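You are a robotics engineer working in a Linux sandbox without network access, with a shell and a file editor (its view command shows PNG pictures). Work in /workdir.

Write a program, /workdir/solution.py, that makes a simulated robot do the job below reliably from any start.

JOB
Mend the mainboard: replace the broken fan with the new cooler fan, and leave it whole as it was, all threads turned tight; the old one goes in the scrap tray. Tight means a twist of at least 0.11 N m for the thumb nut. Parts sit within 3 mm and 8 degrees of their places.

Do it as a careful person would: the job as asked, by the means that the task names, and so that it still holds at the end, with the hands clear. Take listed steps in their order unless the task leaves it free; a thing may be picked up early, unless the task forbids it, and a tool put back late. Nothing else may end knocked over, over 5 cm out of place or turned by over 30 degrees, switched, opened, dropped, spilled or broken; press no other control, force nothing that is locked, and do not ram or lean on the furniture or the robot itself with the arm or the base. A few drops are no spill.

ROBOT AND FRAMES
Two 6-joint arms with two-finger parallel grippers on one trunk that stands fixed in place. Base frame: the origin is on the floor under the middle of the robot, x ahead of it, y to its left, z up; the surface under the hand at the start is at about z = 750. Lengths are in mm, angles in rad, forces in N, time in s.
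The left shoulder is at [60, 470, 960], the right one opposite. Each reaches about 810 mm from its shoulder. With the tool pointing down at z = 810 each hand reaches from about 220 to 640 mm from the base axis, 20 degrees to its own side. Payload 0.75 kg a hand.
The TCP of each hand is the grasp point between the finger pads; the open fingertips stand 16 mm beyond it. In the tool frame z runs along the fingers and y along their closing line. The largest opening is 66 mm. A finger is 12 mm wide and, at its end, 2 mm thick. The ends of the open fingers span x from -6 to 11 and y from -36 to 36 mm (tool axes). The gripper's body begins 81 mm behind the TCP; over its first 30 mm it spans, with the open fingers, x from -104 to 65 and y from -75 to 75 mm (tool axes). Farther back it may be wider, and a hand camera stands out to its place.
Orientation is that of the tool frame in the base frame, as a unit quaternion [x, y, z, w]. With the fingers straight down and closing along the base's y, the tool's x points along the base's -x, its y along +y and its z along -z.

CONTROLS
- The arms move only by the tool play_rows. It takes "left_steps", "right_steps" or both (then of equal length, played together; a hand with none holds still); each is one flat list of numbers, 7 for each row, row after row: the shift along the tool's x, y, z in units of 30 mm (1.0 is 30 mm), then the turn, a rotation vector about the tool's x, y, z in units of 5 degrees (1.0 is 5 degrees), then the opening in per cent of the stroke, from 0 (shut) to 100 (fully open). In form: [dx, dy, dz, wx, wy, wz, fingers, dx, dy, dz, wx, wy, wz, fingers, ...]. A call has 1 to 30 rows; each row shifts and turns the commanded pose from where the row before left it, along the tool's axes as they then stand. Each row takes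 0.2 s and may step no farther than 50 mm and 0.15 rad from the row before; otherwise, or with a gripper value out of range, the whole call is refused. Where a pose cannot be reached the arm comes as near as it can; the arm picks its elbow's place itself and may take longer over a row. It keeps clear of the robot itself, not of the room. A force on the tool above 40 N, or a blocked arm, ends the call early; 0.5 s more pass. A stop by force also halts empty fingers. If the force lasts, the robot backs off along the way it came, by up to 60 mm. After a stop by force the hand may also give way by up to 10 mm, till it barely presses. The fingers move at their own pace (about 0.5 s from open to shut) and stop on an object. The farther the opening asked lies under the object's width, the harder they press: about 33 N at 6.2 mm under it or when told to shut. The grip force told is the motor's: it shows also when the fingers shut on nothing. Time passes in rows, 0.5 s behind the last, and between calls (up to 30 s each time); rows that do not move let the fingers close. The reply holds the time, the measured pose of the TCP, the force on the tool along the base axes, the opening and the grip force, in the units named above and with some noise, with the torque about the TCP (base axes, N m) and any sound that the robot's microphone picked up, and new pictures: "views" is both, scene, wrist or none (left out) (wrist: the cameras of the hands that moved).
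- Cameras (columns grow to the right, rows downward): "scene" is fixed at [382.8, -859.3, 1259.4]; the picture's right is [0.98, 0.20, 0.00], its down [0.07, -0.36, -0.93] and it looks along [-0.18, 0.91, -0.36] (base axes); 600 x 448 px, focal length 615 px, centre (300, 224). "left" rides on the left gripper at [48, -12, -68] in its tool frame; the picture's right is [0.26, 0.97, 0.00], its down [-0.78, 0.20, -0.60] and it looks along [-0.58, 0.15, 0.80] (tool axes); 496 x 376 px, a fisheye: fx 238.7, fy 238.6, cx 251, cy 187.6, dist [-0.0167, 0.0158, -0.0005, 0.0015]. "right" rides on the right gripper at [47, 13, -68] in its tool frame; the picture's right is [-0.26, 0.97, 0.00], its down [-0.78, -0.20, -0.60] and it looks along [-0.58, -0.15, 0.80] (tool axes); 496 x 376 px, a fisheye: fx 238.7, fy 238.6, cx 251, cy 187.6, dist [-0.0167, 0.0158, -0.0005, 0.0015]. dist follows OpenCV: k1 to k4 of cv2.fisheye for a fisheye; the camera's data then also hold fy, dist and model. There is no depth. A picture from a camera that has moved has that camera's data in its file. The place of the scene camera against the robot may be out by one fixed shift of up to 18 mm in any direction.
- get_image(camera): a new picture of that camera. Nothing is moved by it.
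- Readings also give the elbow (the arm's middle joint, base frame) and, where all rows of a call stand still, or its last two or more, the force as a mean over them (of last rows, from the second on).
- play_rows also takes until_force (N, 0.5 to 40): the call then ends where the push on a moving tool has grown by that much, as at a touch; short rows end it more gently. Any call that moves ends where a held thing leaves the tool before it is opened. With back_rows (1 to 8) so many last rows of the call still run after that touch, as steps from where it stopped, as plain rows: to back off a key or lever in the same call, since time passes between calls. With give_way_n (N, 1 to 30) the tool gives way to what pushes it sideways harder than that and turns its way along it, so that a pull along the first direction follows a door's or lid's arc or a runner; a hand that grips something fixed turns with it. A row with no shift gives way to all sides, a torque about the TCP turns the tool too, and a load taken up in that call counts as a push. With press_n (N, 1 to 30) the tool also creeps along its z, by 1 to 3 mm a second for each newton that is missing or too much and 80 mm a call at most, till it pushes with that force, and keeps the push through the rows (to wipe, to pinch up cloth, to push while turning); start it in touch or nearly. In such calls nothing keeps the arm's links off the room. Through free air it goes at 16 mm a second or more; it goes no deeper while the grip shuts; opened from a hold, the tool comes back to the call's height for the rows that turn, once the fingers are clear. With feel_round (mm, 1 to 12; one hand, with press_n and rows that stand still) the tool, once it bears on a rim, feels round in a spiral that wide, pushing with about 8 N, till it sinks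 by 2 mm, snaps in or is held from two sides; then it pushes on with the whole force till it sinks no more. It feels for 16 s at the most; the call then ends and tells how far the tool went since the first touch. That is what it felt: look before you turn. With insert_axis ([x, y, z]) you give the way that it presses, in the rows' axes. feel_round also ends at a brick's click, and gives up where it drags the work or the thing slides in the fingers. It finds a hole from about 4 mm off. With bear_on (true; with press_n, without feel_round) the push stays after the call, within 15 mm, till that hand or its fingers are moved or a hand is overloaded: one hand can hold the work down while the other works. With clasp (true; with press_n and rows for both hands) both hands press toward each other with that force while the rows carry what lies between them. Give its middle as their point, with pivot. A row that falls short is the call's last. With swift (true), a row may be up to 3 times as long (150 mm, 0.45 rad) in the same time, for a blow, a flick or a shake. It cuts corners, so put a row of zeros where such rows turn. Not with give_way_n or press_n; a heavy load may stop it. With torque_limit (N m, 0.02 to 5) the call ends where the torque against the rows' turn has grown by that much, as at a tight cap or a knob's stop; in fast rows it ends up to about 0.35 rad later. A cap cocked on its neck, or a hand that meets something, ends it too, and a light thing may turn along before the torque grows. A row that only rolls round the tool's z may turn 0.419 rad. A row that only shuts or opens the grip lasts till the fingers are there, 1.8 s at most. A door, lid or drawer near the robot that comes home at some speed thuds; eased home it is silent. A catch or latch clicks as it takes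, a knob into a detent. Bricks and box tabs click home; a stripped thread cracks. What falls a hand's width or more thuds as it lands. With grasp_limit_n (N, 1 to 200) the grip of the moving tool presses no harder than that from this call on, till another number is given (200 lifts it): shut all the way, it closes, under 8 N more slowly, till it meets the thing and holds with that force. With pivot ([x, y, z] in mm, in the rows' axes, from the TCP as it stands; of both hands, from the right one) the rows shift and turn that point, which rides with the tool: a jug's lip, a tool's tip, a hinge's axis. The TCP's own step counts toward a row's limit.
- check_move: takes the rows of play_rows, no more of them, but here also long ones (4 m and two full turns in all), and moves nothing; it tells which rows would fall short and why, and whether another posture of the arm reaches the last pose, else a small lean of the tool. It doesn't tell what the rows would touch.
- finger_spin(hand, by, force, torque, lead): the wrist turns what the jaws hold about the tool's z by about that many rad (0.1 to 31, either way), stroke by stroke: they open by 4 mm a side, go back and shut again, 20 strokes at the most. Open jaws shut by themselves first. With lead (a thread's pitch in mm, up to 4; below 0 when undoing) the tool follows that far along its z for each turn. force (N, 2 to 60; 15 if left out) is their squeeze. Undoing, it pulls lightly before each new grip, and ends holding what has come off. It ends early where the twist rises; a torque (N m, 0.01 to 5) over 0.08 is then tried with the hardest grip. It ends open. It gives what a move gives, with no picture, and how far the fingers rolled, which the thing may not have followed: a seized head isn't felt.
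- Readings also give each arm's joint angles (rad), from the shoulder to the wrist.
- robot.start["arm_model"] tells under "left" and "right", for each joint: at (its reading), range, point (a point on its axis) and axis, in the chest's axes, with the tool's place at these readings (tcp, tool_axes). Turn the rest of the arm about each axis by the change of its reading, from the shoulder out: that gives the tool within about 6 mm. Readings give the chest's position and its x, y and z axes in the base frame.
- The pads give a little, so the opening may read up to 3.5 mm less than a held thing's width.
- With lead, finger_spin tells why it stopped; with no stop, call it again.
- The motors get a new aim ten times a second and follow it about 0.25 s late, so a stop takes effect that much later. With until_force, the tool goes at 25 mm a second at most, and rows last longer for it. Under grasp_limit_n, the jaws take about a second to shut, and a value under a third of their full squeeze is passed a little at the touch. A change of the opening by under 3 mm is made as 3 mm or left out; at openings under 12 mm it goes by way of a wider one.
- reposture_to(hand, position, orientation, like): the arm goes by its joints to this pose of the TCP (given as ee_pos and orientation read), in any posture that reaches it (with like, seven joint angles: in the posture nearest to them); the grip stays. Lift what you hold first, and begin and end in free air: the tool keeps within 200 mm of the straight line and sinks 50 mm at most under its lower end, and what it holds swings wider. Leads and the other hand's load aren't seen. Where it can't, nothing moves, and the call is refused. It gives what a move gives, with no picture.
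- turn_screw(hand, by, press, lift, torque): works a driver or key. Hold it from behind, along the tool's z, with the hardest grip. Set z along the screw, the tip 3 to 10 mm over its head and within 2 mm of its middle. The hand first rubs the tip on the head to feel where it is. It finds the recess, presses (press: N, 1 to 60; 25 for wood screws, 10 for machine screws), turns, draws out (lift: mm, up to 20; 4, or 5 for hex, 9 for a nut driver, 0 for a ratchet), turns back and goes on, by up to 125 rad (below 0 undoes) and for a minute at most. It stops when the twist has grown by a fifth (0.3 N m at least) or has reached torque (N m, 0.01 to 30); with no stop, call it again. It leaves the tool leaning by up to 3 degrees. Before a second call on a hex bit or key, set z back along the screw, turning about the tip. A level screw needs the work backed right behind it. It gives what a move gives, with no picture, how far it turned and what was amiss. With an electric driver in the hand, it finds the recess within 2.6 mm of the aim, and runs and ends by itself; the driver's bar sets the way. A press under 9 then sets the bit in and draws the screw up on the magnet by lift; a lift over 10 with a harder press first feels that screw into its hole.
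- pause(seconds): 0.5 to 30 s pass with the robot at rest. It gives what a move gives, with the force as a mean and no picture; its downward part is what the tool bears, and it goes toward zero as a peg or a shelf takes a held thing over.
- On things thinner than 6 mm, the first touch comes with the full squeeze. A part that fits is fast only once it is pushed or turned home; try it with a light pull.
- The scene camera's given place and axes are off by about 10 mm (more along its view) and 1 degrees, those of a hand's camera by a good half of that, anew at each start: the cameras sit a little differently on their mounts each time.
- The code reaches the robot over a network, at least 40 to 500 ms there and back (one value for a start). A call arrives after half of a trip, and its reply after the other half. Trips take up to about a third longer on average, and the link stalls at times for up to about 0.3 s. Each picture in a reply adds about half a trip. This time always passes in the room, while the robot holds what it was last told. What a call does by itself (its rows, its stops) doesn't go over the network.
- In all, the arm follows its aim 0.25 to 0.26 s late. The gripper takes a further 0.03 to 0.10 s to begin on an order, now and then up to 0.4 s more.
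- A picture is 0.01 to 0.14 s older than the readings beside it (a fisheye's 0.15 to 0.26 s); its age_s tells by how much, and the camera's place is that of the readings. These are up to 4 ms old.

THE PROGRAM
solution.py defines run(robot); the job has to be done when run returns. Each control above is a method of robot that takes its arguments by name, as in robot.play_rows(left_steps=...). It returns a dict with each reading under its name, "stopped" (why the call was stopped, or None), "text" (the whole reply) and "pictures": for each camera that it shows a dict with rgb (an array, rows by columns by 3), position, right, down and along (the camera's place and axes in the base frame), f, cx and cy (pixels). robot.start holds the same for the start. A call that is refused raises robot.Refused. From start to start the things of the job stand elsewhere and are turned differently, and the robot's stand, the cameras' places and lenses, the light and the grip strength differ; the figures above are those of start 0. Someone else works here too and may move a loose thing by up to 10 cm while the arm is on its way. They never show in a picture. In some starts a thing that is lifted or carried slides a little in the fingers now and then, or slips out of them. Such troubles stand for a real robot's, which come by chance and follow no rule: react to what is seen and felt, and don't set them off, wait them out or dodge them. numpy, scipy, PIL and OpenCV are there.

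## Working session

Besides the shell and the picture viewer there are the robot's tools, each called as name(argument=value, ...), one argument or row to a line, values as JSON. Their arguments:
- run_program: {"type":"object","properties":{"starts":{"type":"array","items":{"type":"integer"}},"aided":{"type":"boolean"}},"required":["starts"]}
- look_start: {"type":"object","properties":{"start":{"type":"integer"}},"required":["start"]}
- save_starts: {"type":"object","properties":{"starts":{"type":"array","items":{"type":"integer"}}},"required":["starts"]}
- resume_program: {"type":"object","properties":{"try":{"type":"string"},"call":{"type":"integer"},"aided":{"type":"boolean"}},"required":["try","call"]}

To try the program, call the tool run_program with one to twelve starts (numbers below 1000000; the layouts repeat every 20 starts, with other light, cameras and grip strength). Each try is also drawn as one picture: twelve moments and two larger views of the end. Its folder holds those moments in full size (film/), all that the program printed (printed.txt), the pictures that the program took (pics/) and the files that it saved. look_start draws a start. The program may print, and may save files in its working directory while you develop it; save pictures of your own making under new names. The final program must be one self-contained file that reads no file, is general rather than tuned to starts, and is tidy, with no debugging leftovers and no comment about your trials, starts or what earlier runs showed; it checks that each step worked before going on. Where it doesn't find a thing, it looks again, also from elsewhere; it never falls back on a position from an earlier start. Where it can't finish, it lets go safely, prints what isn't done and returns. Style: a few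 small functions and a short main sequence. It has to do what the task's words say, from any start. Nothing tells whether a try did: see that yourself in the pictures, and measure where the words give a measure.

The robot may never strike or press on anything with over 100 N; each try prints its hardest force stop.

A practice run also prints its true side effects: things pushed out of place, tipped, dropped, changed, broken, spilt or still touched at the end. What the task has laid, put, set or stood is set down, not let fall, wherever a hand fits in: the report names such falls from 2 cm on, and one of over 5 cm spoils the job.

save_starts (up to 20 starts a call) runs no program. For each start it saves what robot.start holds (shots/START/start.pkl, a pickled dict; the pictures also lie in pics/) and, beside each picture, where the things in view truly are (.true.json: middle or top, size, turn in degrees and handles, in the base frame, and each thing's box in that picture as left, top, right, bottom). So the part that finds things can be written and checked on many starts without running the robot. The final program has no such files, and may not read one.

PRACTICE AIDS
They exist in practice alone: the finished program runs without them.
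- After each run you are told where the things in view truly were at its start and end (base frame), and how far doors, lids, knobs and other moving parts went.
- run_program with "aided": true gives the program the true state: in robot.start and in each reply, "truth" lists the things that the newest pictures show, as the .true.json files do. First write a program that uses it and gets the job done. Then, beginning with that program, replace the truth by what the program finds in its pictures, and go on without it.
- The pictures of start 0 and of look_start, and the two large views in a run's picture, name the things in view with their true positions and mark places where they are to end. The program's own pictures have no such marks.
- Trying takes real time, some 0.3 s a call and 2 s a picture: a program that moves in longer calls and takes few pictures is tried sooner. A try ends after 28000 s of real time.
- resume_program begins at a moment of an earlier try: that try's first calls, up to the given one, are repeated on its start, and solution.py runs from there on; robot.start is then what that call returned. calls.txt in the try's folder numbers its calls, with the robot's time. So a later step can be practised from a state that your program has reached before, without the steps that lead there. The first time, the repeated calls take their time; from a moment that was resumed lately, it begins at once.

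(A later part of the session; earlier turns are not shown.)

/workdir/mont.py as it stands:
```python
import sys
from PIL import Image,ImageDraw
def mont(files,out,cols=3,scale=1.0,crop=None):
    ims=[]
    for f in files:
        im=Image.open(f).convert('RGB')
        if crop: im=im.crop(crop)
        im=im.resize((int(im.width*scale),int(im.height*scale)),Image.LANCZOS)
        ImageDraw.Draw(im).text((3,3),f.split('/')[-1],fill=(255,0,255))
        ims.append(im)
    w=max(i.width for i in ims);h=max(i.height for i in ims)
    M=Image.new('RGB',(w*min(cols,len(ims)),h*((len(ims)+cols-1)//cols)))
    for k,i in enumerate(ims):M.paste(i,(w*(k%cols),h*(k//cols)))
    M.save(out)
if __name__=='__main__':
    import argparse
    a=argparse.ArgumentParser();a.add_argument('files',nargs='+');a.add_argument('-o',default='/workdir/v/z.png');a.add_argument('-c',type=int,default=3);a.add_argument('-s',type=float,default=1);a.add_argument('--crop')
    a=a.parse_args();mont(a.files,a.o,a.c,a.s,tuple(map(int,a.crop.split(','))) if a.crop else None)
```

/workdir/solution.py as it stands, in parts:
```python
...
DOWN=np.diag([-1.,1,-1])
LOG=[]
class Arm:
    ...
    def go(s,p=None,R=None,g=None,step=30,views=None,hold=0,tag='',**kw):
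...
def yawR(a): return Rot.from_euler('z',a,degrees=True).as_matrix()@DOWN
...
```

View /workdir/v/z.png

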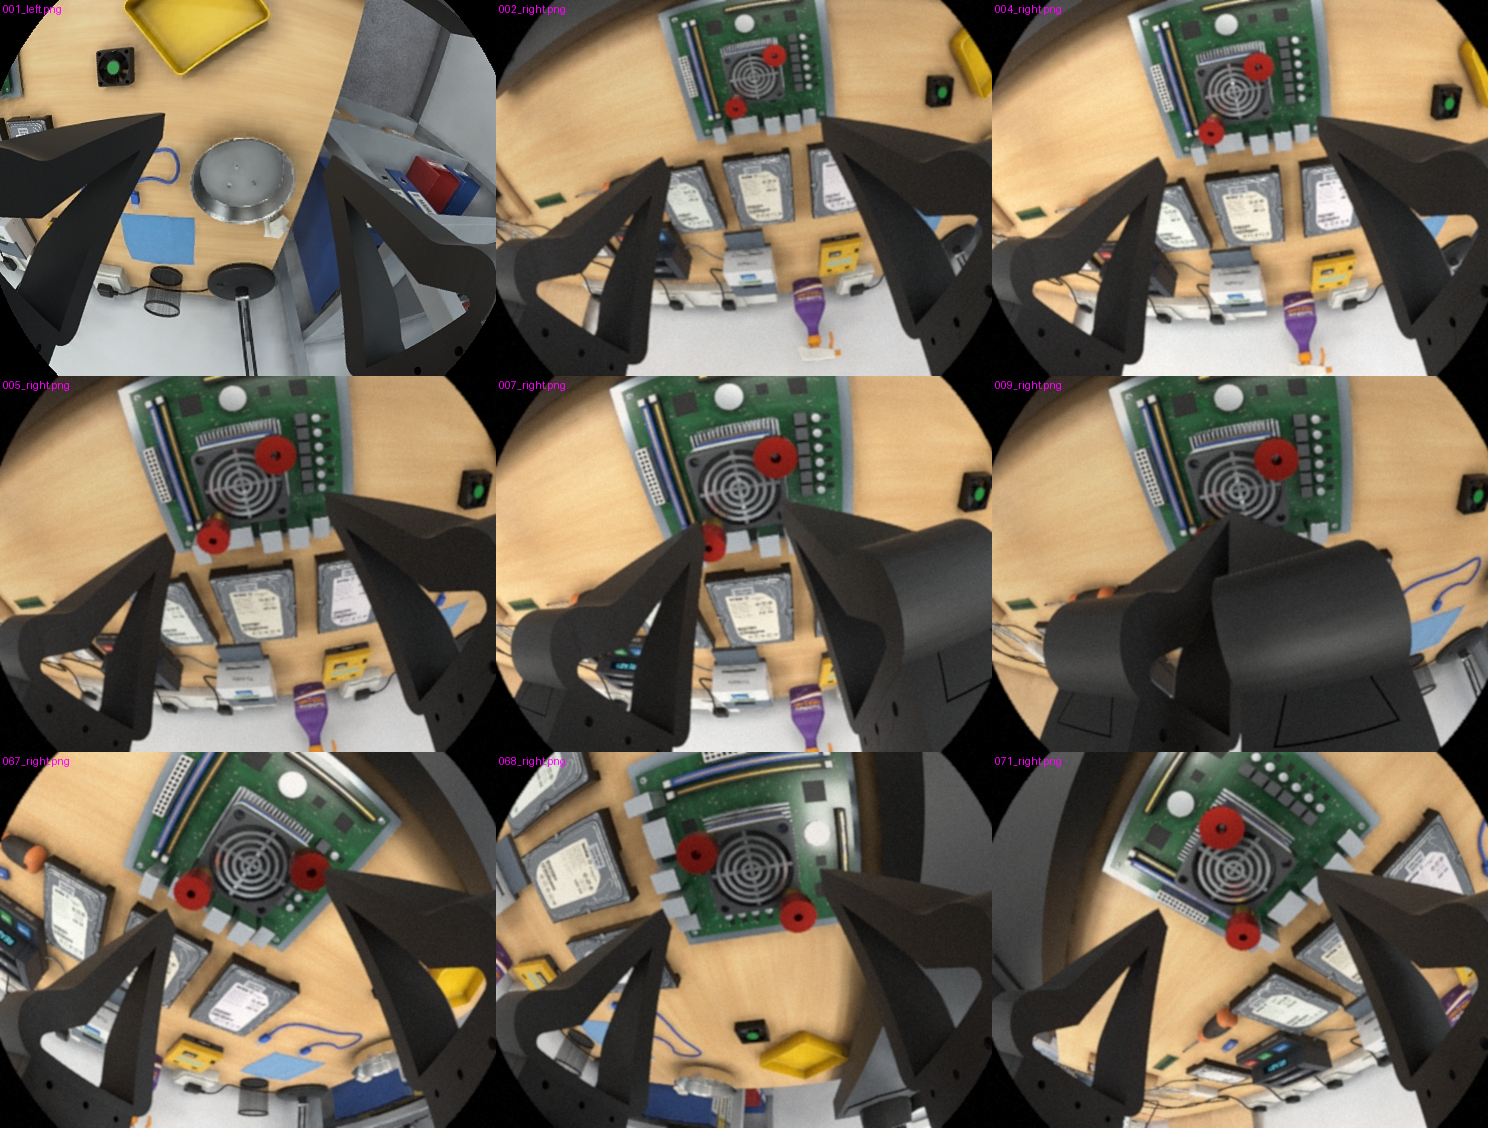

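View /workdir/v/y.png

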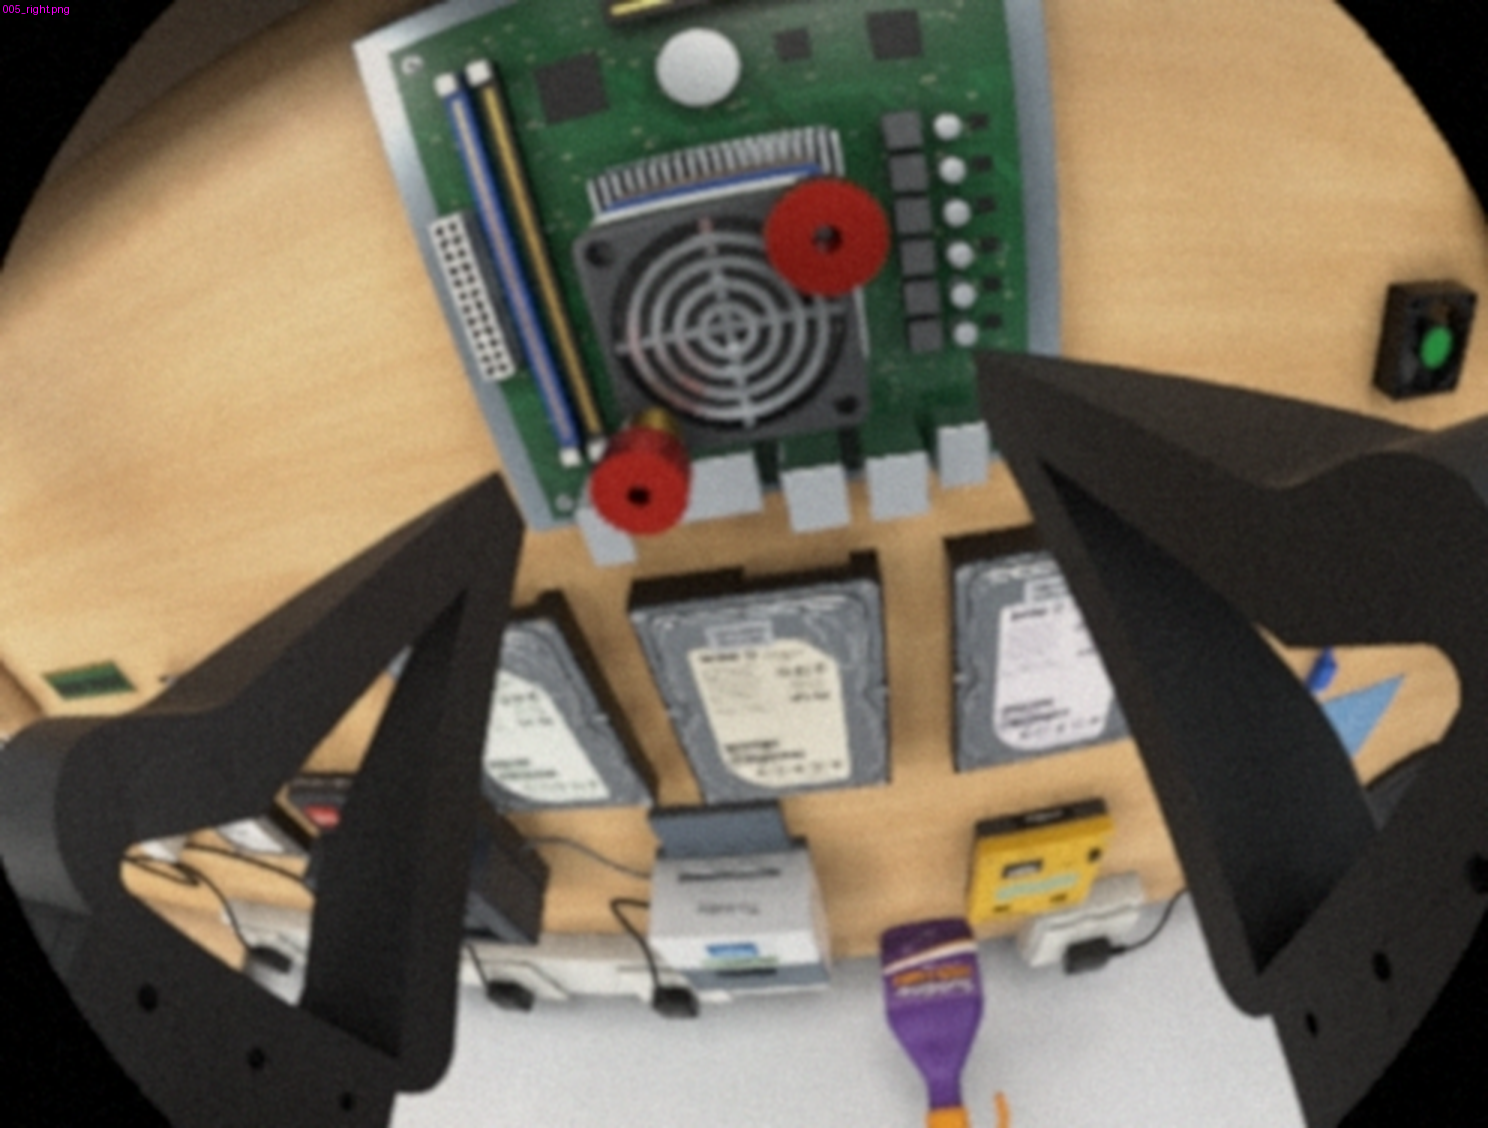

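```bash
cd /workdir; mkdir -p dev; sed -n '1,/^def yawR/p' solution.py > dev/base0.py; cat dev/base0.py > solution.py; cat >> solution.py <<'EOF'
def run(robot):
    T={t['name']:t for t in robot.start['truth']}
    c=np.array(T['mainboard']['centre']);yaw=T['mainboard']['yaw']+90
    A=Arm(robot,'right');L=Arm(robot,'left')
    L.go([330,300,1000],DOWN,views='wrist')
    Rb=Rot.from_euler('z',yaw,degrees=True).as_matrix()
    A.go([c[0],c[1],1000],yawR(yaw))
    for (x,y,z,a,lean) in [(0,0,1000,0,0),(0,0,930,0,0),(-40,0,900,0,0),(-80,0,900,0,0),(0,60,900,0,0),(0,-60,900,0,0),(-60,-70,860,0,0),(-60,-70,900,0,0),(-60,70,900,0,0),(-60,70,860,0,0),(-60,70,920,0,0),(0,0,920,0,25),(0,0,910,90,0),(0,0,910,90,25),(0,-70,870,90,0),(0,-70,920,90,0),(0,0,910,170,0),(60,0,900,170,0),(0,0,910,170,25),(0,0,910,60,0),(0,0,910,-50,0),(0,0,910,0,0)]:
        p=np.array([c[0],c[1],z])+Rb@[x,y,0]
        A.go(p,yawR(yaw+a)@Rot.from_euler('y',lean,degrees=True).as_matrix(),hold=8,views='wrist')
    A.go([c[0]+30,c[1]-200,900],DOWN)
    for g in (100,76,50,27,20,0): A.go(g=g,hold=5,views='wrist',tag='g')
    A.go([330,-10,1000],DOWN,g=100)
    L.go([330,150,990],yawR(-90)@Rot.from_euler('y',-40,degrees=True).as_matrix(),views='wrist')
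    L.go([330,70,990],views='wrist')
    for a in (45,90,135,175):
        A.go(R=yawR(a),hold=3);r=robot.get_image(camera='left');LOG.append(('fing',A.cp,A.cR,r))
    pickle.dump(LOG,open('log.pkl','wb'))
EOF
```

```text
(no output)
```

run_program(
  starts=[8,11],
  aided=true,
)

```text
start 8: the program ran to its end; ended at 135 s after 42 calls; force stops 0; side effects: none; picture: runs/003_start8/film.png
truly, at the start (base frame, mm): mainboard middle [322.0, -256.0, 805.0], turned -107.0 degrees; cooler fan middle [370.0, 5.0, 757.0], turned -82.0 degrees; air duct middle [322.0, -256.0, 820.0], turned -107.0 degrees; dust filter middle [322.0, -256.0, 831.0], turned -107.0 degrees; fan grille middle [322.0, -256.0, 840.0], turned -107.0 degrees; brass spacer middle [308.0, -231.0, 849.0], turned -107.0 degrees; brass spacer middle [335.0, -281.0, 849.0], turned -107.0 degrees; thumb nut middle [308.0, -231.0, 860.0], turned -107.0 degrees; thumb nut middle [335.0, -281.0, 860.0], turned -107.0 degrees; broken fan middle [322.0, -256.0, 805.0], turned -107.0 degrees; scrap top [352.0, 93.0, 754.0], turned -167.0 degrees; scrap tray middle [352.0, 93.0, 765.0], turned -167.0 degrees; patch lead middle [552.0, 9.0, 753.0]; steel parts dish middle [540.0, 185.0, 771.0], turned -90.0 degrees; hard drive middle [542.0, -445.0, 760.0], turned -89.0 degrees; left patch plug middle [618.0, 10.0, 757.0], turned -90.0 degrees
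truly, at the end (base frame, mm): mainboard middle [322.0, -256.0, 805.0], turned -107.0 degrees; cooler fan middle [370.0, 5.0, 757.0], turned -82.0 degrees; air duct middle [322.0, -256.0, 820.0], turned -107.0 degrees; dust filter middle [322.0, -256.0, 831.0], turned -107.0 degrees; fan grille middle [322.0, -256.0, 840.0], turned -107.0 degrees; brass spacer middle [308.0, -231.0, 849.0], turned -107.0 degrees; brass spacer middle [335.0, -281.0, 849.0], turned -107.0 degrees; thumb nut middle [308.0, -231.0, 860.0], turned -107.0 degrees; thumb nut middle [335.0, -281.0, 860.0], turned -107.0 degrees; broken fan middle [322.0, -256.0, 805.0], turned -107.0 degrees; scrap top [352.0, 93.0, 754.0], turned -167.0 degrees; scrap tray middle [352.0, 93.0, 765.0], turned -167.0 degrees; case screw middle [522.0, 173.0, 768.0], turned 10.0 degrees; patch lead middle [552.0, 9.0, 753.0]; steel parts dish middle [540.0, 185.0, 771.0], turned -90.0 degrees; case screw middle [560.0, 167.0, 768.0], turned 125.0 degrees
truly, parts that move: dock clone button slides from 0 (shut) to 2 (open) mm: -0 at the start, -0 to -0 on the way, -0 at the end; dock test button slides from 0 (shut) to 2 (open) mm: -0 at the start, -0 to -0 on the way, -0 at the end
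-2.6, -0.4] 66.1 None
 t 51.9 cmd [ 322. -256.  910.] err [ 1.3 -1.4 -3.1] [-0.59  0.42 -0.41] F [6.6, 5.4, -1.5] 66.1 None
 t 55.6 cmd [ 322. -256.  910.] err [-0.2 -1.5  0.3] [-0.1   0.06 -0.09] F [-3.7, -4.7, 0.5] 66.1 None
 t 59.2 cmd [ 301.53 -322.94  870.  ] err [ 1.07  0.24 -3.  ] [-1.01  0.4   0.17] F [5.1, 3.0, -2.5] 66.1 None
 t 62.4 cmd [ 301.53 -322.94  920.  ] err [-0.33 -0.86 -3.2 ] [-0.57  0.58  0.07] F [1.0, 1.5, -3.3] 66.1 None
 t 67.6 cmd [ 322. -256.  910.] err [ 0.2 -2.5  0.4] [-0.33  0.08 -0.41] F [-4.6, -3.8, -0.6] 66.1 None
 t 71.0 cmd [ 379.38 -273.54  900.  ] err [-0.68 -1.36  1.7 ] [-0.45  0.11 -0.18] F [-4.9, -2.6, -0.4] 66.1 None
 t 74.7 cmd [ 322. -256.  910.] err [ 1.2 -1.  -3.4] [-0.72  0.22 -0.07] F [3.0, 3.5, -2.9] 66.1 None
 t 80.9 cmd [ 322. -256.  910.] err [ 1.1 -0.6 -4.4] [-0.98  0.6   0.43] F [5.6, 4.8, -0.5] 66.1 None
 t 86.8 cmd [ 322. -256.  910.] err [ 0.9 -0.4 -3.3] [-0.8   0.66  0.41] F [3.6, 2.3, -1.4] 66.1 None
 t 91.2 cmd [ 322. -256.  910.] err [ 0.9 -0.4 -3.2] [-0.61  0.56  0.2 ] F [5.8, 4.5, -2.0] 66.1 None
 t 93.8 cmd [ 352. -456.  900.] err [ 0.1 -0.3 -0.4] [0.   0.46 0.11] F [5.6, 0.4, -1.2] 66.1 None
g t 96.0 cmd [ 352. -456.  900.] err [ 0.  -0.4 -0.4] [0.11 0.46 0.11] F [5.0, 0.3, -1.5] 66.1 None
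g t 98.8 cmd [ 352. -456.  900.] err [-0.1 -0.6 -0.3] [0.34 0.46 0.11] F [2.3, 0.2, -1.6] 49.9 None
g t 101.4 cmd [ 352. -456.  900.] err [-0.1 -0.8 -0.1] [0.23 0.46 0.11] F [1.4, -0.1, -2.8] 33.1 None
g t 104.0 cmd [ 352. -456.  900.] err [-0.1 -0.6  0.1] [0.23 0.34 0.11] F [1.4, 0.4, -1.0] 18.0 None
g t 106.5 cmd [ 352. -456.  900.] err [ 0.  -0.9  0.1] [0.23 0.34 0.11] F [1.0, 0.3, -1.4] 13.0 None
g t 109.1 cmd [ 352. -456.  900.] err [ 0.  -0.7  0.2] [0.11 0.46 0.11] F [0.9, -1.1, -1.2] 0.0 None
 t 113.6 cmd [ 330.  -10. 1000.] err [-0.4 -2.1 -2.9] [-0.69  0.23  0.69] F [-5.9, -10.4, -3.6] 66.1 None
 t 117.6 cmd [330. 150. 990.] err [-3.5  2.9  1.5] [-0.38  0.18  0.02] F [-6.0, 4.0, -1.3] 66.1 None
 t 119.5 cmd [330.  70. 990.] err [-4.1  4.3  2. ] [-0.2   0.25 -0.26] F [-4.9, 5.5, 0.0] 66.1 None
 t 122.6 cmd [ 330.  -10. 1000.] err [ 0.7 -1.  -2.7] [-0.56  0.14 -0.33] F [-3.2, -5.6, -0.8] 66.1 None
 t 126.5 cmd [ 330.  -10. 1000.] err [ 8.  -4.5 -3. ] [-0.65 -0.16 -1.46] F [2.0, -0.4, 1.7] 66.1 None
 t 130.1 cmd [ 330.  -10. 1000.] err [-0.4  0.8 -4.5] [-0.77 -0.05 -0.03] F [2.8, 5.2, 3.8] 66.1 None
 t 133.6 cmd [ 330.  -10. 1000.] err [-0.5  0.6 -4.9] [-0.81 -0.08  0.07] F [-5.4, -8.6, -2.7] 66.1 None

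start 11: the program ran to its end; ended at 112 s after 42 calls; force stops 0; side effects: none; picture: runs/003_start11/film.png
truly, at the start (base frame, mm): mainboard middle [328.0, -119.0, 805.0], turned -81.0 degrees; cooler fan middle [363.0, 71.0, 757.0], turned -81.0 degrees; air duct middle [328.0, -119.0, 820.0], turned -81.0 degrees; dust filter middle [328.0, -119.0, 831.0], turned -81.0 degrees; fan grille middle [328.0, -119.0, 840.0], turned -81.0 degrees; brass spacer middle [305.0, -103.0, 849.0], turned -81.0 degrees; brass spacer middle [351.0, -136.0, 849.0], turned -81.0 degrees; thumb nut middle [305.0, -103.0, 860.0], turned -81.0 degrees; thumb nut middle [351.0, -136.0, 860.0], turned -81.0 degrees; broken fan middle [328.0, -119.0, 805.0], turned -81.0 degrees; scrap top [340.0, 185.0, 754.0], turned -92.0 degrees; scrap tray middle [340.0, 185.0, 765.0], turned -92.0 degrees; patch lead middle [553.0, 59.0, 753.0]; steel parts dish middle [540.0, 235.0, 771.0], turned -90.0 degrees; left patch plug middle [618.0, 60.0, 757.0], turned -90.0 degrees; hard drive middle [542.0, -135.0, 760.0], turned -89.0 degrees
truly, at the end (base frame, mm): mainboard middle [328.0, -119.0, 805.0], turned -81.0 degrees; cooler fan middle [363.0, 71.0, 757.0], turned -81.0 degrees; air duct middle [328.0, -119.0, 820.0], turned -81.0 degrees; dust filter middle [328.0, -119.0, 831.0], turned -81.0 degrees; fan grille middle [328.0, -119.0, 840.0], turned -81.0 degrees; brass spacer middle [305.0, -103.0, 849.0], turned -81.0 degrees; brass spacer middle [351.0, -136.0, 849.0], turned -81.0 degrees; thumb nut middle [305.0, -103.0, 860.0], turned -81.0 degrees; thumb nut middle [351.0, -136.0, 860.0], turned -81.0 degrees; broken fan middle [328.0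, -119.0, 805.0], turned -81.0 degrees; scrap top [340.0, 185.0, 754.0], turned -92.0 degrees; scrap tray middle [340.0, 185.0, 765.0], turned -92.0 degrees; patch lead middle [553.0, 59.0, 753.0]; case screw middle [522.0, 223.0, 768.0], turned 10.0 degrees; hard drive middle [542.0, -135.0, 760.0], turned -89.0 degrees; steel parts dish middle [540.0, 235.0, 771.0], turned -90.0 degrees
 -0.29] F [-6.9, -7.7, -0.7] 66.0 None
 t 44.0 cmd [ 328. -119.  910.] err [-0.2  0.  -6.7] [-0.77  0.51 -0.49] F [5.7, 7.4, -1.5] 66.0 None
 t 47.2 cmd [ 328. -119.  910.] err [0.1 0.  1.4] [ 0.45 -0.13  0.01] F [-4.6, -8.5, 0.1] 66.0 None
 t 50.2 cmd [ 338.95 -188.14  870.  ] err [-0.05  0.24 -4.1 ] [-0.44  0.37  0.01] F [5.1, 5.2, -2.5] 66.0 None
 t 53.0 cmd [ 338.95 -188.14  920.  ] err [-0.65 -0.46 -8.3 ] [-0.68  0.43  0.01] F [1.4, 1.3, -4.9] 66.0 None
 t 57.7 cmd [ 328. -119.  910.] err [-0.7 -1.   1.8] [ 0.    0.   -0.15] F [-2.5, -3.7, 0.9] 66.0 None
 t 60.6 cmd [ 387.26 -109.61  900.  ] err [-0.96 -0.49  1.  ] [ 0.11 -0.   -0.15] F [-5.7, -6.4, -1.2] 66.0 None
 t 63.7 cmd [ 328. -119.  910.] err [-0.9 -0.5 -5.5] [-0.89  0.3  -0.25] F [4.2, 8.6, -1.7] 66.0 None
 t 69.4 cmd [ 328. -119.  910.] err [0.9 1.2 0.4] [-0.06  0.09  0.22] F [1.7, 2.8, 1.4] 66.0 None
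 t 74.9 cmd [ 328. -119.  910.] err [ 0.6  0.7 -0.1] [-0.32  0.12  0.5 ] F [1.0, 2.1, -0.4] 66.0 None
 t 78.8 cmd [ 328. -119.  910.] err [0.3 0.5 0. ] [-0.25  0.21 -0.05] F [0.9, 2.1, -0.3] 66.0 None
 t 80.9 cmd [ 358. -319.  900.] err [ 2.8  1.6 -2.4] [0.   0.8  0.23] F [7.3, 3.1, -1.4] 66.0 None
g t 82.7 cmd [ 358. -319.  900.] err [ 1.9  1.4 -3. ] [0.11 0.92 0.23] F [6.1, 3.0, -0.9] 66.0 None
g t 84.8 cmd [ 358. -319.  900.] err [ 1.8  1.3 -2.9] [0.11 0.92 0.23] F [4.5, 2.4, -1.1] 50.0 None
g t 86.9 cmd [ 358. -319.  900.] err [ 1.7  1.2 -2.8] [0.11 0.8  0.23] F [4.2, 1.3, -1.8] 33.0 None
g t 89.0 cmd [ 358. -319.  900.] err [ 1.6  1.2 -2.8] [0.11 0.8  0.23] F [6.0, 2.3, -1.9] 18.0 None
g t 90.9 cmd [ 358. -319.  900.] err [ 1.5  1.1 -2.7] [0.11 0.8  0.23] F [6.0, 2.1, -1.8] 13.0 None
g t 93.0 cmd [ 358. -319.  900.] err [ 1.4  1.1 -2.6] [0.11 0.8  0.23] F [5.8, 2.0, -1.1] 0.0 None
 t 95.9 cmd [ 330.  -10. 1000.] err [-0.7  1.2  0. ] [-0.23  0.11  0.46] F [-6.3, -10.3, -3.0] 65.7 None
 t 99.5 cmd [330. 150. 990.] err [-2.8  2.3  1.7] [-0.28  0.13  0.12] F [-4.6, 3.7, -0.8] 66.0 None
 t 100.8 cmd [330.  70. 990.] err [-2.6  3.9  2.5] [-0.2   0.15 -0.06] F [-3.7, 5.2, 0.1] 66.0 None
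 t 103.5 cmd [ 330.  -10. 1000.] err [-0.1  1.4  0.5] [-0.26  0.02 -0.23] F [-1.7, -3.1, -0.4] 65.7 None
 t 106.4 cmd [ 330.  -10. 1000.] err [ 5.5 -2.9 -3.3] [-0.81  0.16 -1.3 ] F [-7.1, -14.8, -7.0] 65.7 None
 t 109.2 cmd [ 330.  -10. 1000.] err [ 2.1  0.7 -5.6] [-0.57  0.11 -0.13] F [6.4, 11.2, 2.7] 65.7 None
 t 111.8 cmd [ 330.  -10. 1000.] err [1.7 0.2 0.6] [-0.46  0.02 -0.16] F [-6.8, -11.5, -4.9] 65.7 None
```

```bash
cd /workdir/runs/003_start8/pics; ls *.png | tr '\n' ' '; python3 /workdir/mont.py $(ls *right.png | sed -n '2,23p' | sed -n '1p;2p;4p;7p;10p;12p;14p;17p;19p'); python3 /workdir/mont.py $(ls *left.png | tail -6) -o /workdir/v/y.png
```

```text
000_left.png 000_right.png 000_scene.png 001_left.png 004_right.png 005_right.png 007_right.png 008_right.png 010_right.png 011_right.png 013_right.png 014_right.png 016_right.png 017_right.png 019_right.png 020_right.png 022_right.png 024_right.png 025_right.png 027_right.png 028_right.png 030_right.png 031_right.png 033_right.png 035_right.png 037_right.png 040_right.png 041_right.png 042_right.png 044_right.png 045_right.png 046_right.png 049_left.png 051_left.png 053_left.png 056_left.png 058_left.png 061_left.png 
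```

View /workdir/v/z.png

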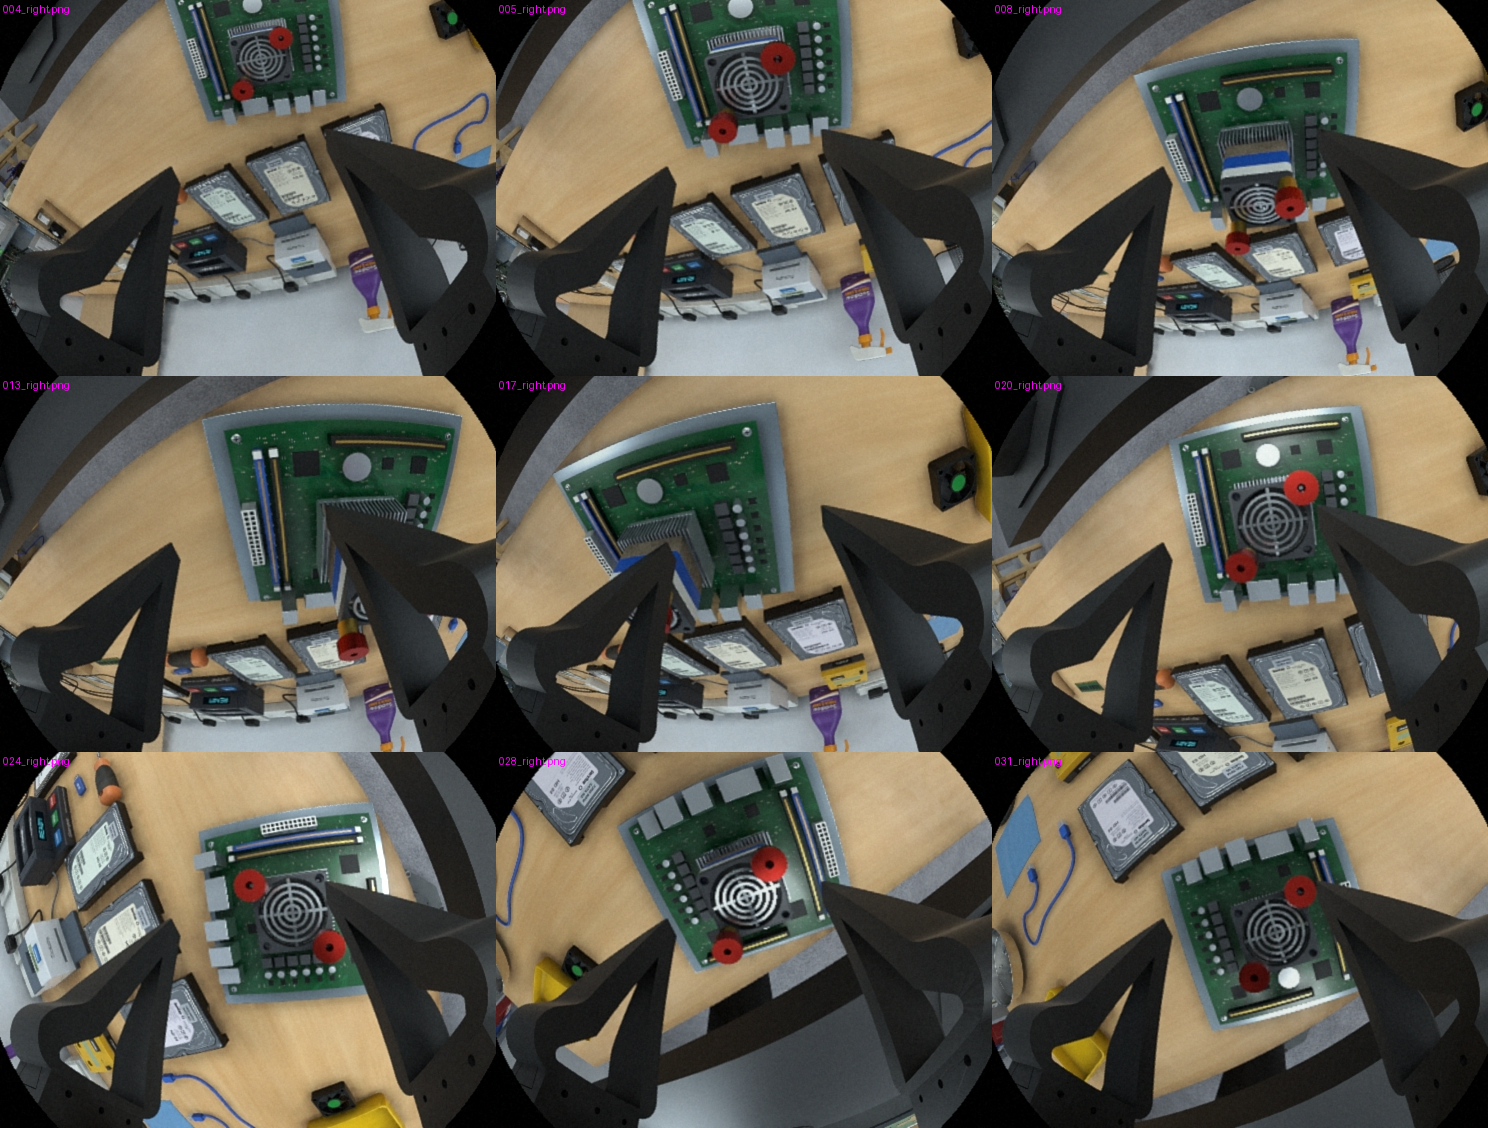

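View /workdir/v/y.png

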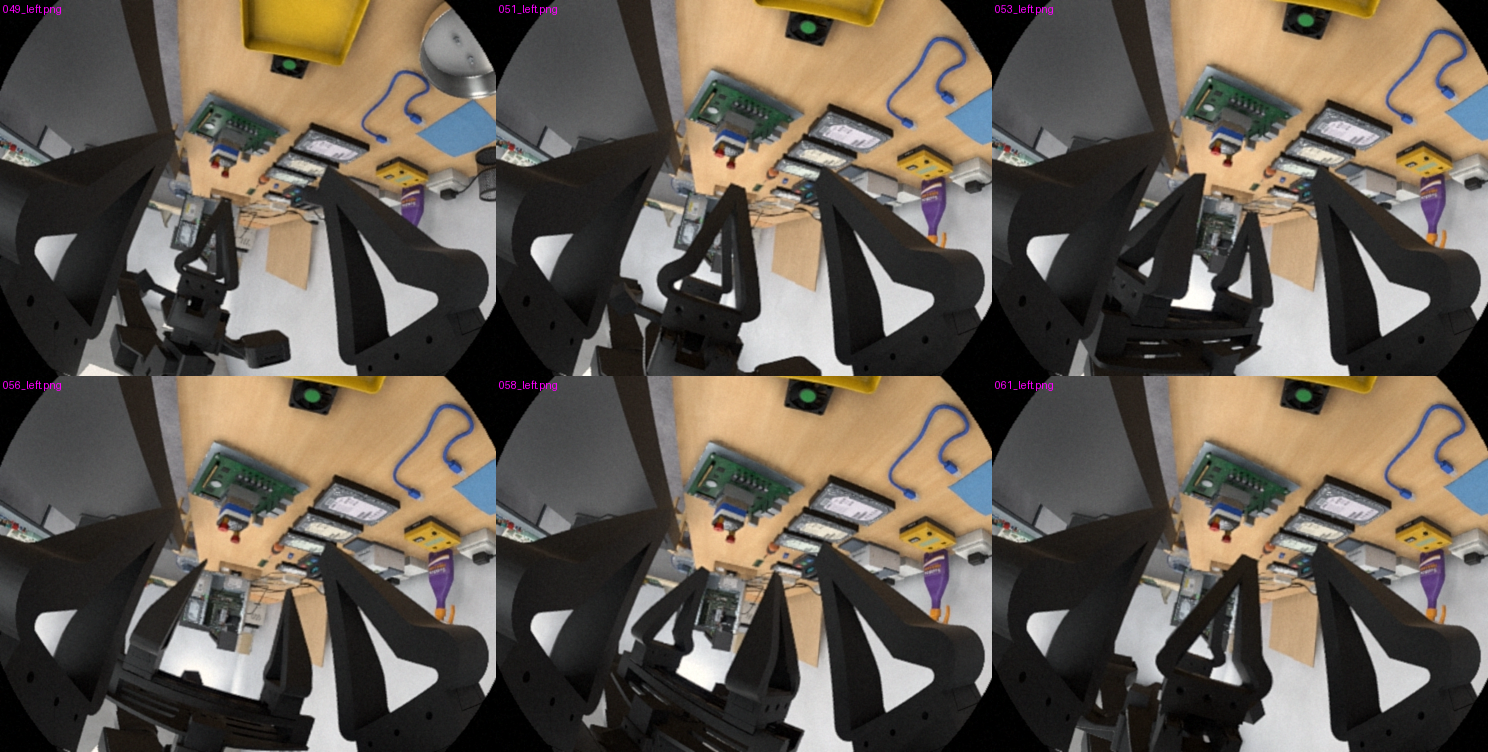

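```bash
cd /workdir; cat > dev/zoom.py <<'EOF'
import sys,numpy as np
from PIL import Image,ImageDraw
def zoom(f,box,s,out='/workdir/v/z.png',step=20,gamma=1):
    im=Image.open(f).convert('RGB') if isinstance(f,str) else Image.fromarray(f)
    if gamma!=1: im=Image.fromarray((255*(np.array(im)/255.)**gamma).astype('uint8'))
    im=im.crop(box).resize(((box[2]-box[0])*s,(box[3]-box[1])*s),Image.BICUBIC)
    d=ImageDraw.Draw(im)
    for x in range((box[0]//step+1)*step,box[2],step):
        d.text(((x-box[0])*s,0),str(x),fill=(255,0,255))
        for y in range((box[1]//step+1)*step,box[3],step):
            d.rectangle([(x-box[0])*s-1,(y-box[1])*s-1,(x-box[0])*s+1,(y-box[1])*s+1],fill=(255,0,255))
    for y in range((box[1]//step+1)*step,box[3],step): d.text((0,(y-box[1])*s),str(y),fill=(255,0,255))
    im.save(out)
if __name__=='__main__':
    zoom(sys.argv[1],tuple(map(int,sys.argv[2].split(','))),int(sys.argv[3]),*sys.argv[4:5])
EOF
python3 dev/zoom.py runs/003_start8/pics/020_right.png 160,20,400,260 5 v/z.png;python3 dev/zoom.py runs/003_start8/pics/024_right.png 180,30,420,270 5 v/y.png
```

```text
(no output)
```

View /workdir/v/z.png

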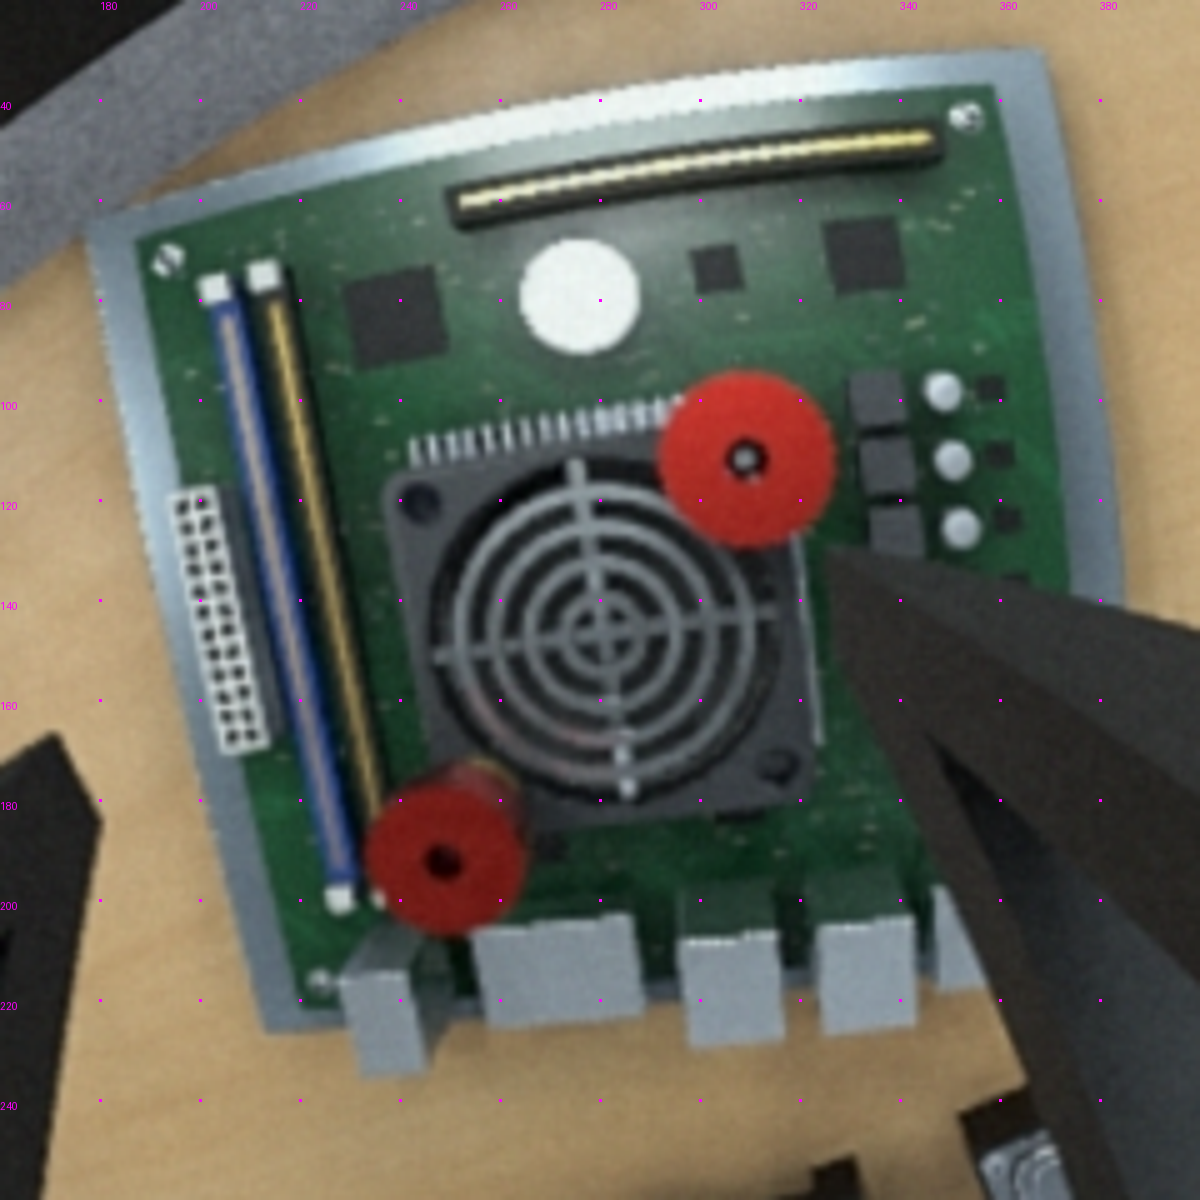

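View /workdir/v/y.png

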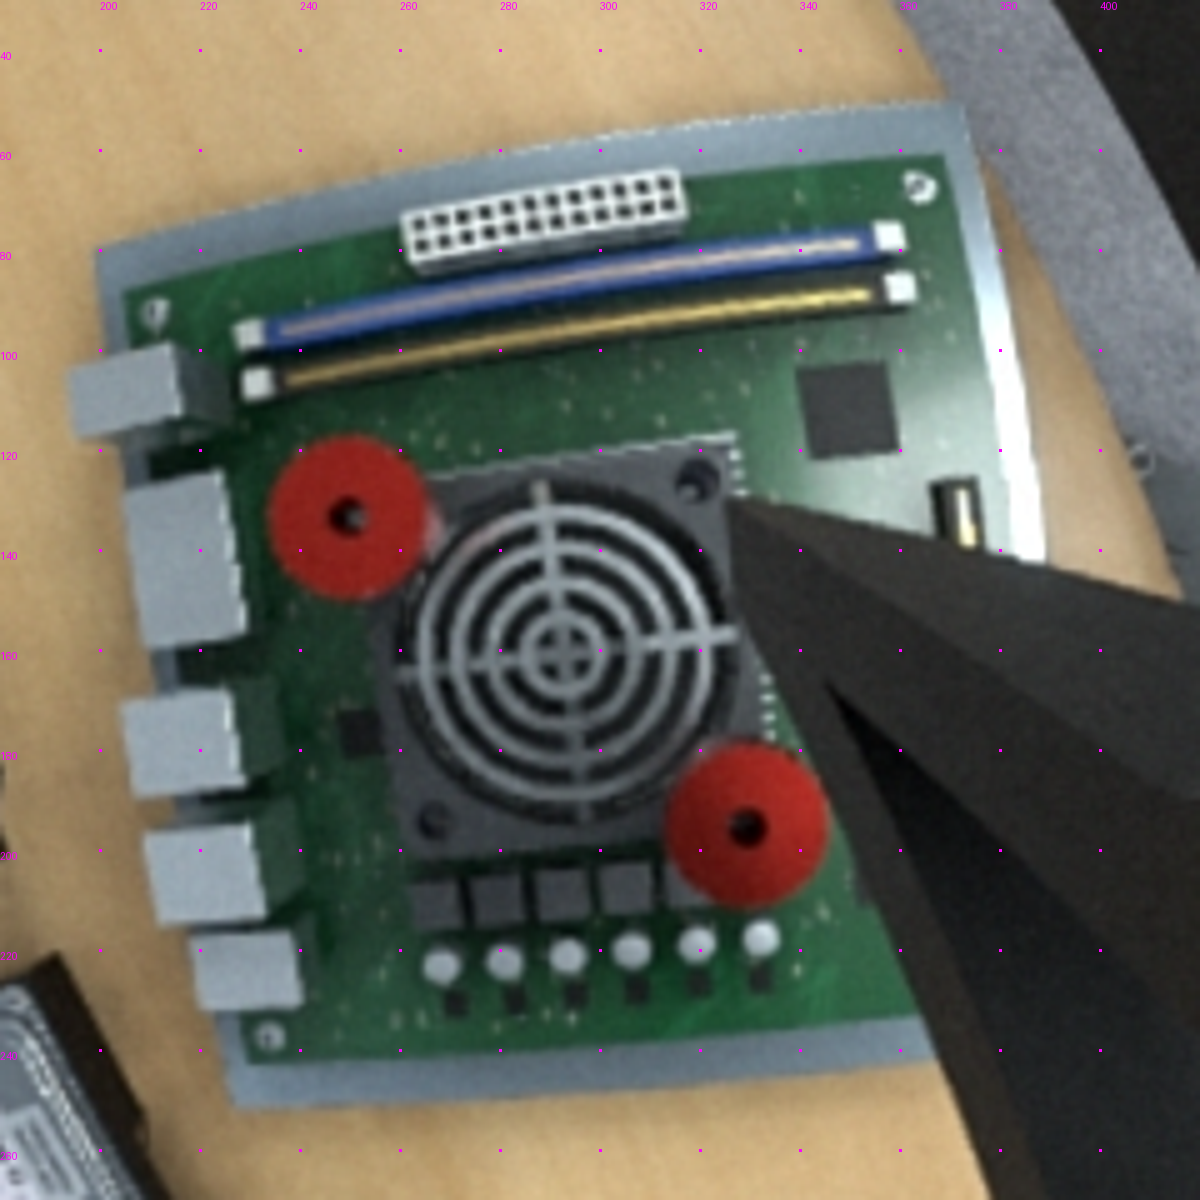

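```bash
cd /workdir; cat > dev/geo.py <<'EOF'
import numpy as np, cv2, pickle
from scipy.spatial.transform import Rotation as Rot
from scipy.optimize import least_squares
np.set_printoptions(precision=2, suppress=True, linewidth=170)
def pose(p=(0,0,0),R=np.eye(3)):
    T=np.eye(4);T[:3,:3]=R;T[:3,3]=p;return T
def twist(v): return pose(v[:3],Rot.from_rotvec(v[3:6]).as_matrix())
def untwist(T): return np.r_[T[:3,3],Rot.from_matrix(T[:3,:3]).as_rotvec()]
def show(T): v=untwist(T);return np.r_[v[:3],np.degrees(v[3:])]
inv=np.linalg.inv
def apply(T,P): return P@T[:3,:3].T+T[:3,3]
def yawT(p,deg): return pose(p,Rot.from_euler('z',deg,degrees=True).as_matrix())
def campose(pic):
    return pose(pic['position'],Rot.from_matrix(np.c_[pic['right'],pic['down'],pic['along']]).as_matrix())
def toolpose(r,side): return pose(r[side+'_ee_pos'],Rot.from_quat(r[side+'_orientation']).as_matrix())
def proj(pic,P):
    r=np.hypot(P[...,0],P[...,1])+1e-9;th=np.arctan2(r,P[...,2]);k=pic['dist'];t2=th*th
    s=th*(1+t2*(k[0]+t2*(k[1]+t2*(k[2]+t2*k[3]))))/r
    return np.stack([pic['cx']+pic['f']*s*P[...,0],pic['cy']+pic['fy']*s*P[...,1]],-1)
def rays(pic,uv):
    x=(uv[...,0]-pic['cx'])/pic['f'];y=(uv[...,1]-pic['cy'])/pic['fy'];d=np.hypot(x,y)+1e-9;th=d.copy();k=pic['dist']
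    for _ in range(6):
        t2=th*th;th=d/(1+t2*(k[0]+t2*(k[1]+t2*(k[2]+t2*k[3]))))
    return np.stack([np.sin(th)*x/d,np.sin(th)*y/d,np.cos(th)],-1)
def sample(img,uv):
    return cv2.remap(img,uv[...,0].astype('f4'),uv[...,1].astype('f4'),cv2.INTER_LINEAR)
def ortho(pic,C,z,half=110,res=5,c=(0,0)):
    g=(np.arange(2*half*res)+.5)/res-half
    P=np.stack([*np.meshgrid(g+c[0],g+c[1],indexing='ij'),np.full((len(g),)*2,z)],-1)
    return sample(pic['rgb'],proj(pic,apply(inv(C),P)))
EOF
cat > dev/b1.py <<'EOF'
from geo import *
L=pickle.load(open('../runs/003_start8/log.pkl','rb'))
V=[r for t,p,R,r in L if 'right' in r['pictures']]
B=yawT([322,-256,0],-17)
pa,pb=V[11]['pictures']['right'],V[13]['pictures']['right']
ua=lambda l:np.array(l)/5+[160,20]-.5; ub=lambda l:np.array(l)/5+[180,30]-.5
def pts(z1,z2,h): return (np.array([(-20,20,866),(20,-20,866),(-20,-20,844),(20,20,844),(-95,-100,z1),(-95,100,z1),(95,-100,z1),(-h,-h,z2),(-h,h,z2),(h,-h,z2)],float),
 np.array([(-20,20,866),(20,-20,866),(-20,-20,844),(20,20,844),(-95,-100,z1),(95,-100,z1),(95,100,z1),(-h,-h,z2),(h,-h,z2),(h,h,z2)],float))
A=ua([(746,459),(443,862),(420,501),(778,767),(83,226),(1042,47),(266,1032),(136,241),(993,86),(301,1009)])
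Bb=ub([(747,827),(349,517),(698,481),(435,821),(962,101),(94,251),(236,1106),(944,155),(124,291),(247,1063)])
Ca0,Cb0=inv(B)@campose(pa),inv(B)@campose(pb)
def f(x):
    P,Q=pts(*x[12:14],85)
    return np.r_[(proj(pa,apply(inv(Ca0@twist(x[:6])),P))-A).ravel(),(proj(pb,apply(inv(Cb0@twist(x[6:12])),Q))-Bb).ravel()]
s=least_squares(f,np.r_[np.zeros(12),752,760]);x=s.x
Ca,Cb=Ca0@twist(x[:6]),Cb0@twist(x[6:12])
print(s.fun,x[12:]);print(Ca[:3,3]-Ca0[:3,3],np.degrees(Rot.from_matrix(Ca[:3,:3]@Ca0[:3,:3].T).as_rotvec()),Cb[:3,3]-Cb0[:3,3],np.degrees(Rot.from_matrix(Cb[:3,:3]@Cb0[:3,:3].T).as_rotvec()))
pickle.dump((Ca,Cb),open('b1.pkl','wb'))
def hit(pic,C,uv,z):
    d=rays(pic,uv)@C[:3,:3].T;return C[:3,3]+d*((z-C[2,3])/d[:,2])[:,None]
z=x[13]
for n,zz,l in [('chip1',z+2,[(342,285),(432,266),(449,352),(358,370)]),('chip2',z+2,[(689,251),(736,244),(745,288),(697,295)]),('chip3',z+2,[(821,223),(894,216),(906,287),(835,293)]),('batt',z+4,[(520,297),(640,294),(580,239),(582,354)]),
 ('pci',z+11,[(447,186),(938,121),(945,153),(455,226)]),('pcigold',z+11,[(460,202),(930,137)]),('atx',z+13,[(168,492),(215,486),(268,748),(222,755)]),('ram1',z+7,[(228,315),(340,875)]),('ram2',z+7,[(276,302),(375,810)]),('latch',z+12,[(215,288),(264,275),(340,898)]),('caps',z+9,[(943,391),(953,461),(961,528)]),('chokes',z+8,[(849,372),(900,370),(905,424),(855,428)]),('screws',z+2,[(168,260),(966,116),(320,978)]),('fet',z+1,[(990,388),(999,455)])]:
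    print(n,hit(pa,Ca,ua(l),zz)[:,:2].round(1).tolist())
for n,zz,l in [('caps',z+9,[(761,938),(697,944),(632,950),(567,956),(504,962),(441,967)]),('io1',z+32,[(68,367),(172,344),(184,414),(80,438)]),('io2',z+25,[(124,491),(222,472),(246,634),(143,649)]),('io3',z+30,[(121,702),(231,689),(246,789),(135,797)]),('io4',z+25,[(143,834),(251,825),(267,918),(158,925)]),('io5',z+16,[(189,935),(295,929),(305,1004),(200,1009)])]:
    print(n,hit(pb,Cb,ub(l),zz)[:,:2].round(1).tolist())
EOF
cd dev; python3 b1.py
```

```text
[-0.07 -0.13  0.07 -0.3  -0.02  0.68 -0.06  0.11  0.46 -0.63 -0.24  0.25 -0.09  0.3  -0.21 -0.31 -0.11 -0.32  0.28  0.27  0.17  0.01  0.02  0.02 -0.27 -0.12 -0.08  0.22
 -0.12  0.07  0.13 -0.38 -0.36  0.12 -0.13  0.02  0.15 -0.03  0.5   0.03] [757.81 767.3 ]
[-8.04  1.71 -8.53] [-5.59 -5.87  4.22] [-0.67  5.89  5.26] [-2.7  -7.26  4.52]
chip1 [[-63.7, -43.8], [-63.4, -26.2], [-46.3, -26.0], [-46.5, -43.9]]
chip2 [[-57.7, 21.1], [-57.8, 29.9], [-49.3, 30.0], [-49.2, 21.1]]
chip3 [[-59.9, 46.2], [-59.9, 60.0], [-46.3, 59.8], [-46.5, 46.3]]
batt [[-53.9, -10.8], [-50.7, 10.8], [-62.8, 2.0], [-41.3, -1.6]]
pci [[-76.2, -19.1], [-75.5, 69.8], [-69.4, 69.8], [-68.3, -19.1]]
pcigold [[-72.7, -17.4], [-72.6, 67.7]]
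atx [[-30.9, -82.4], [-29.9, -72.6], [22.0, -73.2], [22.1, -83.2]]
ram1 [[-62.5, -65.7], [51.7, -66.4]]
ram2 [[-62.6, -55.8], [38.9, -56.2]]
latch [[-67.5, -65.4], [-67.4, -55.5], [54.9, -65.7]]
caps [[-26.2, 62.1], [-13.4, 62.1], [-1.2, 62.1]]
chokes [[-31.3, 45.6], [-30.7, 54.9], [-20.9, 54.4], [-21.1, 45.1]]
screws [[-78.0, -77.9], [-78.4, 77.8], [76.5, -78.1]]
fet [[-26.1, 73.1], [-13.4, 73.1]]
caps [[-26.2, 62.3], [-13.6, 62.2], [-0.9, 62.2], [11.8, 62.2], [24.3, 62.4], [37.0, 62.4]]
io1 [[84.8, -63.0], [63.7, -62.2], [63.3, -48.9], [84.3, -49.0]]
io2 [[80.2, -38.4], [60.3, -38.1], [60.5, -8.0], [81.2, -8.3]]
io3 [[85.1, 0.7], [63.1, 1.3], [63.4, 19.5], [85.6, 18.7]]
io4 [[87.8, 26.7], [65.4, 27.1], [65.4, 45.2], [88.2, 45.0]]
io5 [[86.2, 49.9], [63.4, 50.3], [64.0, 66.0], [86.9, 66.0]]
```

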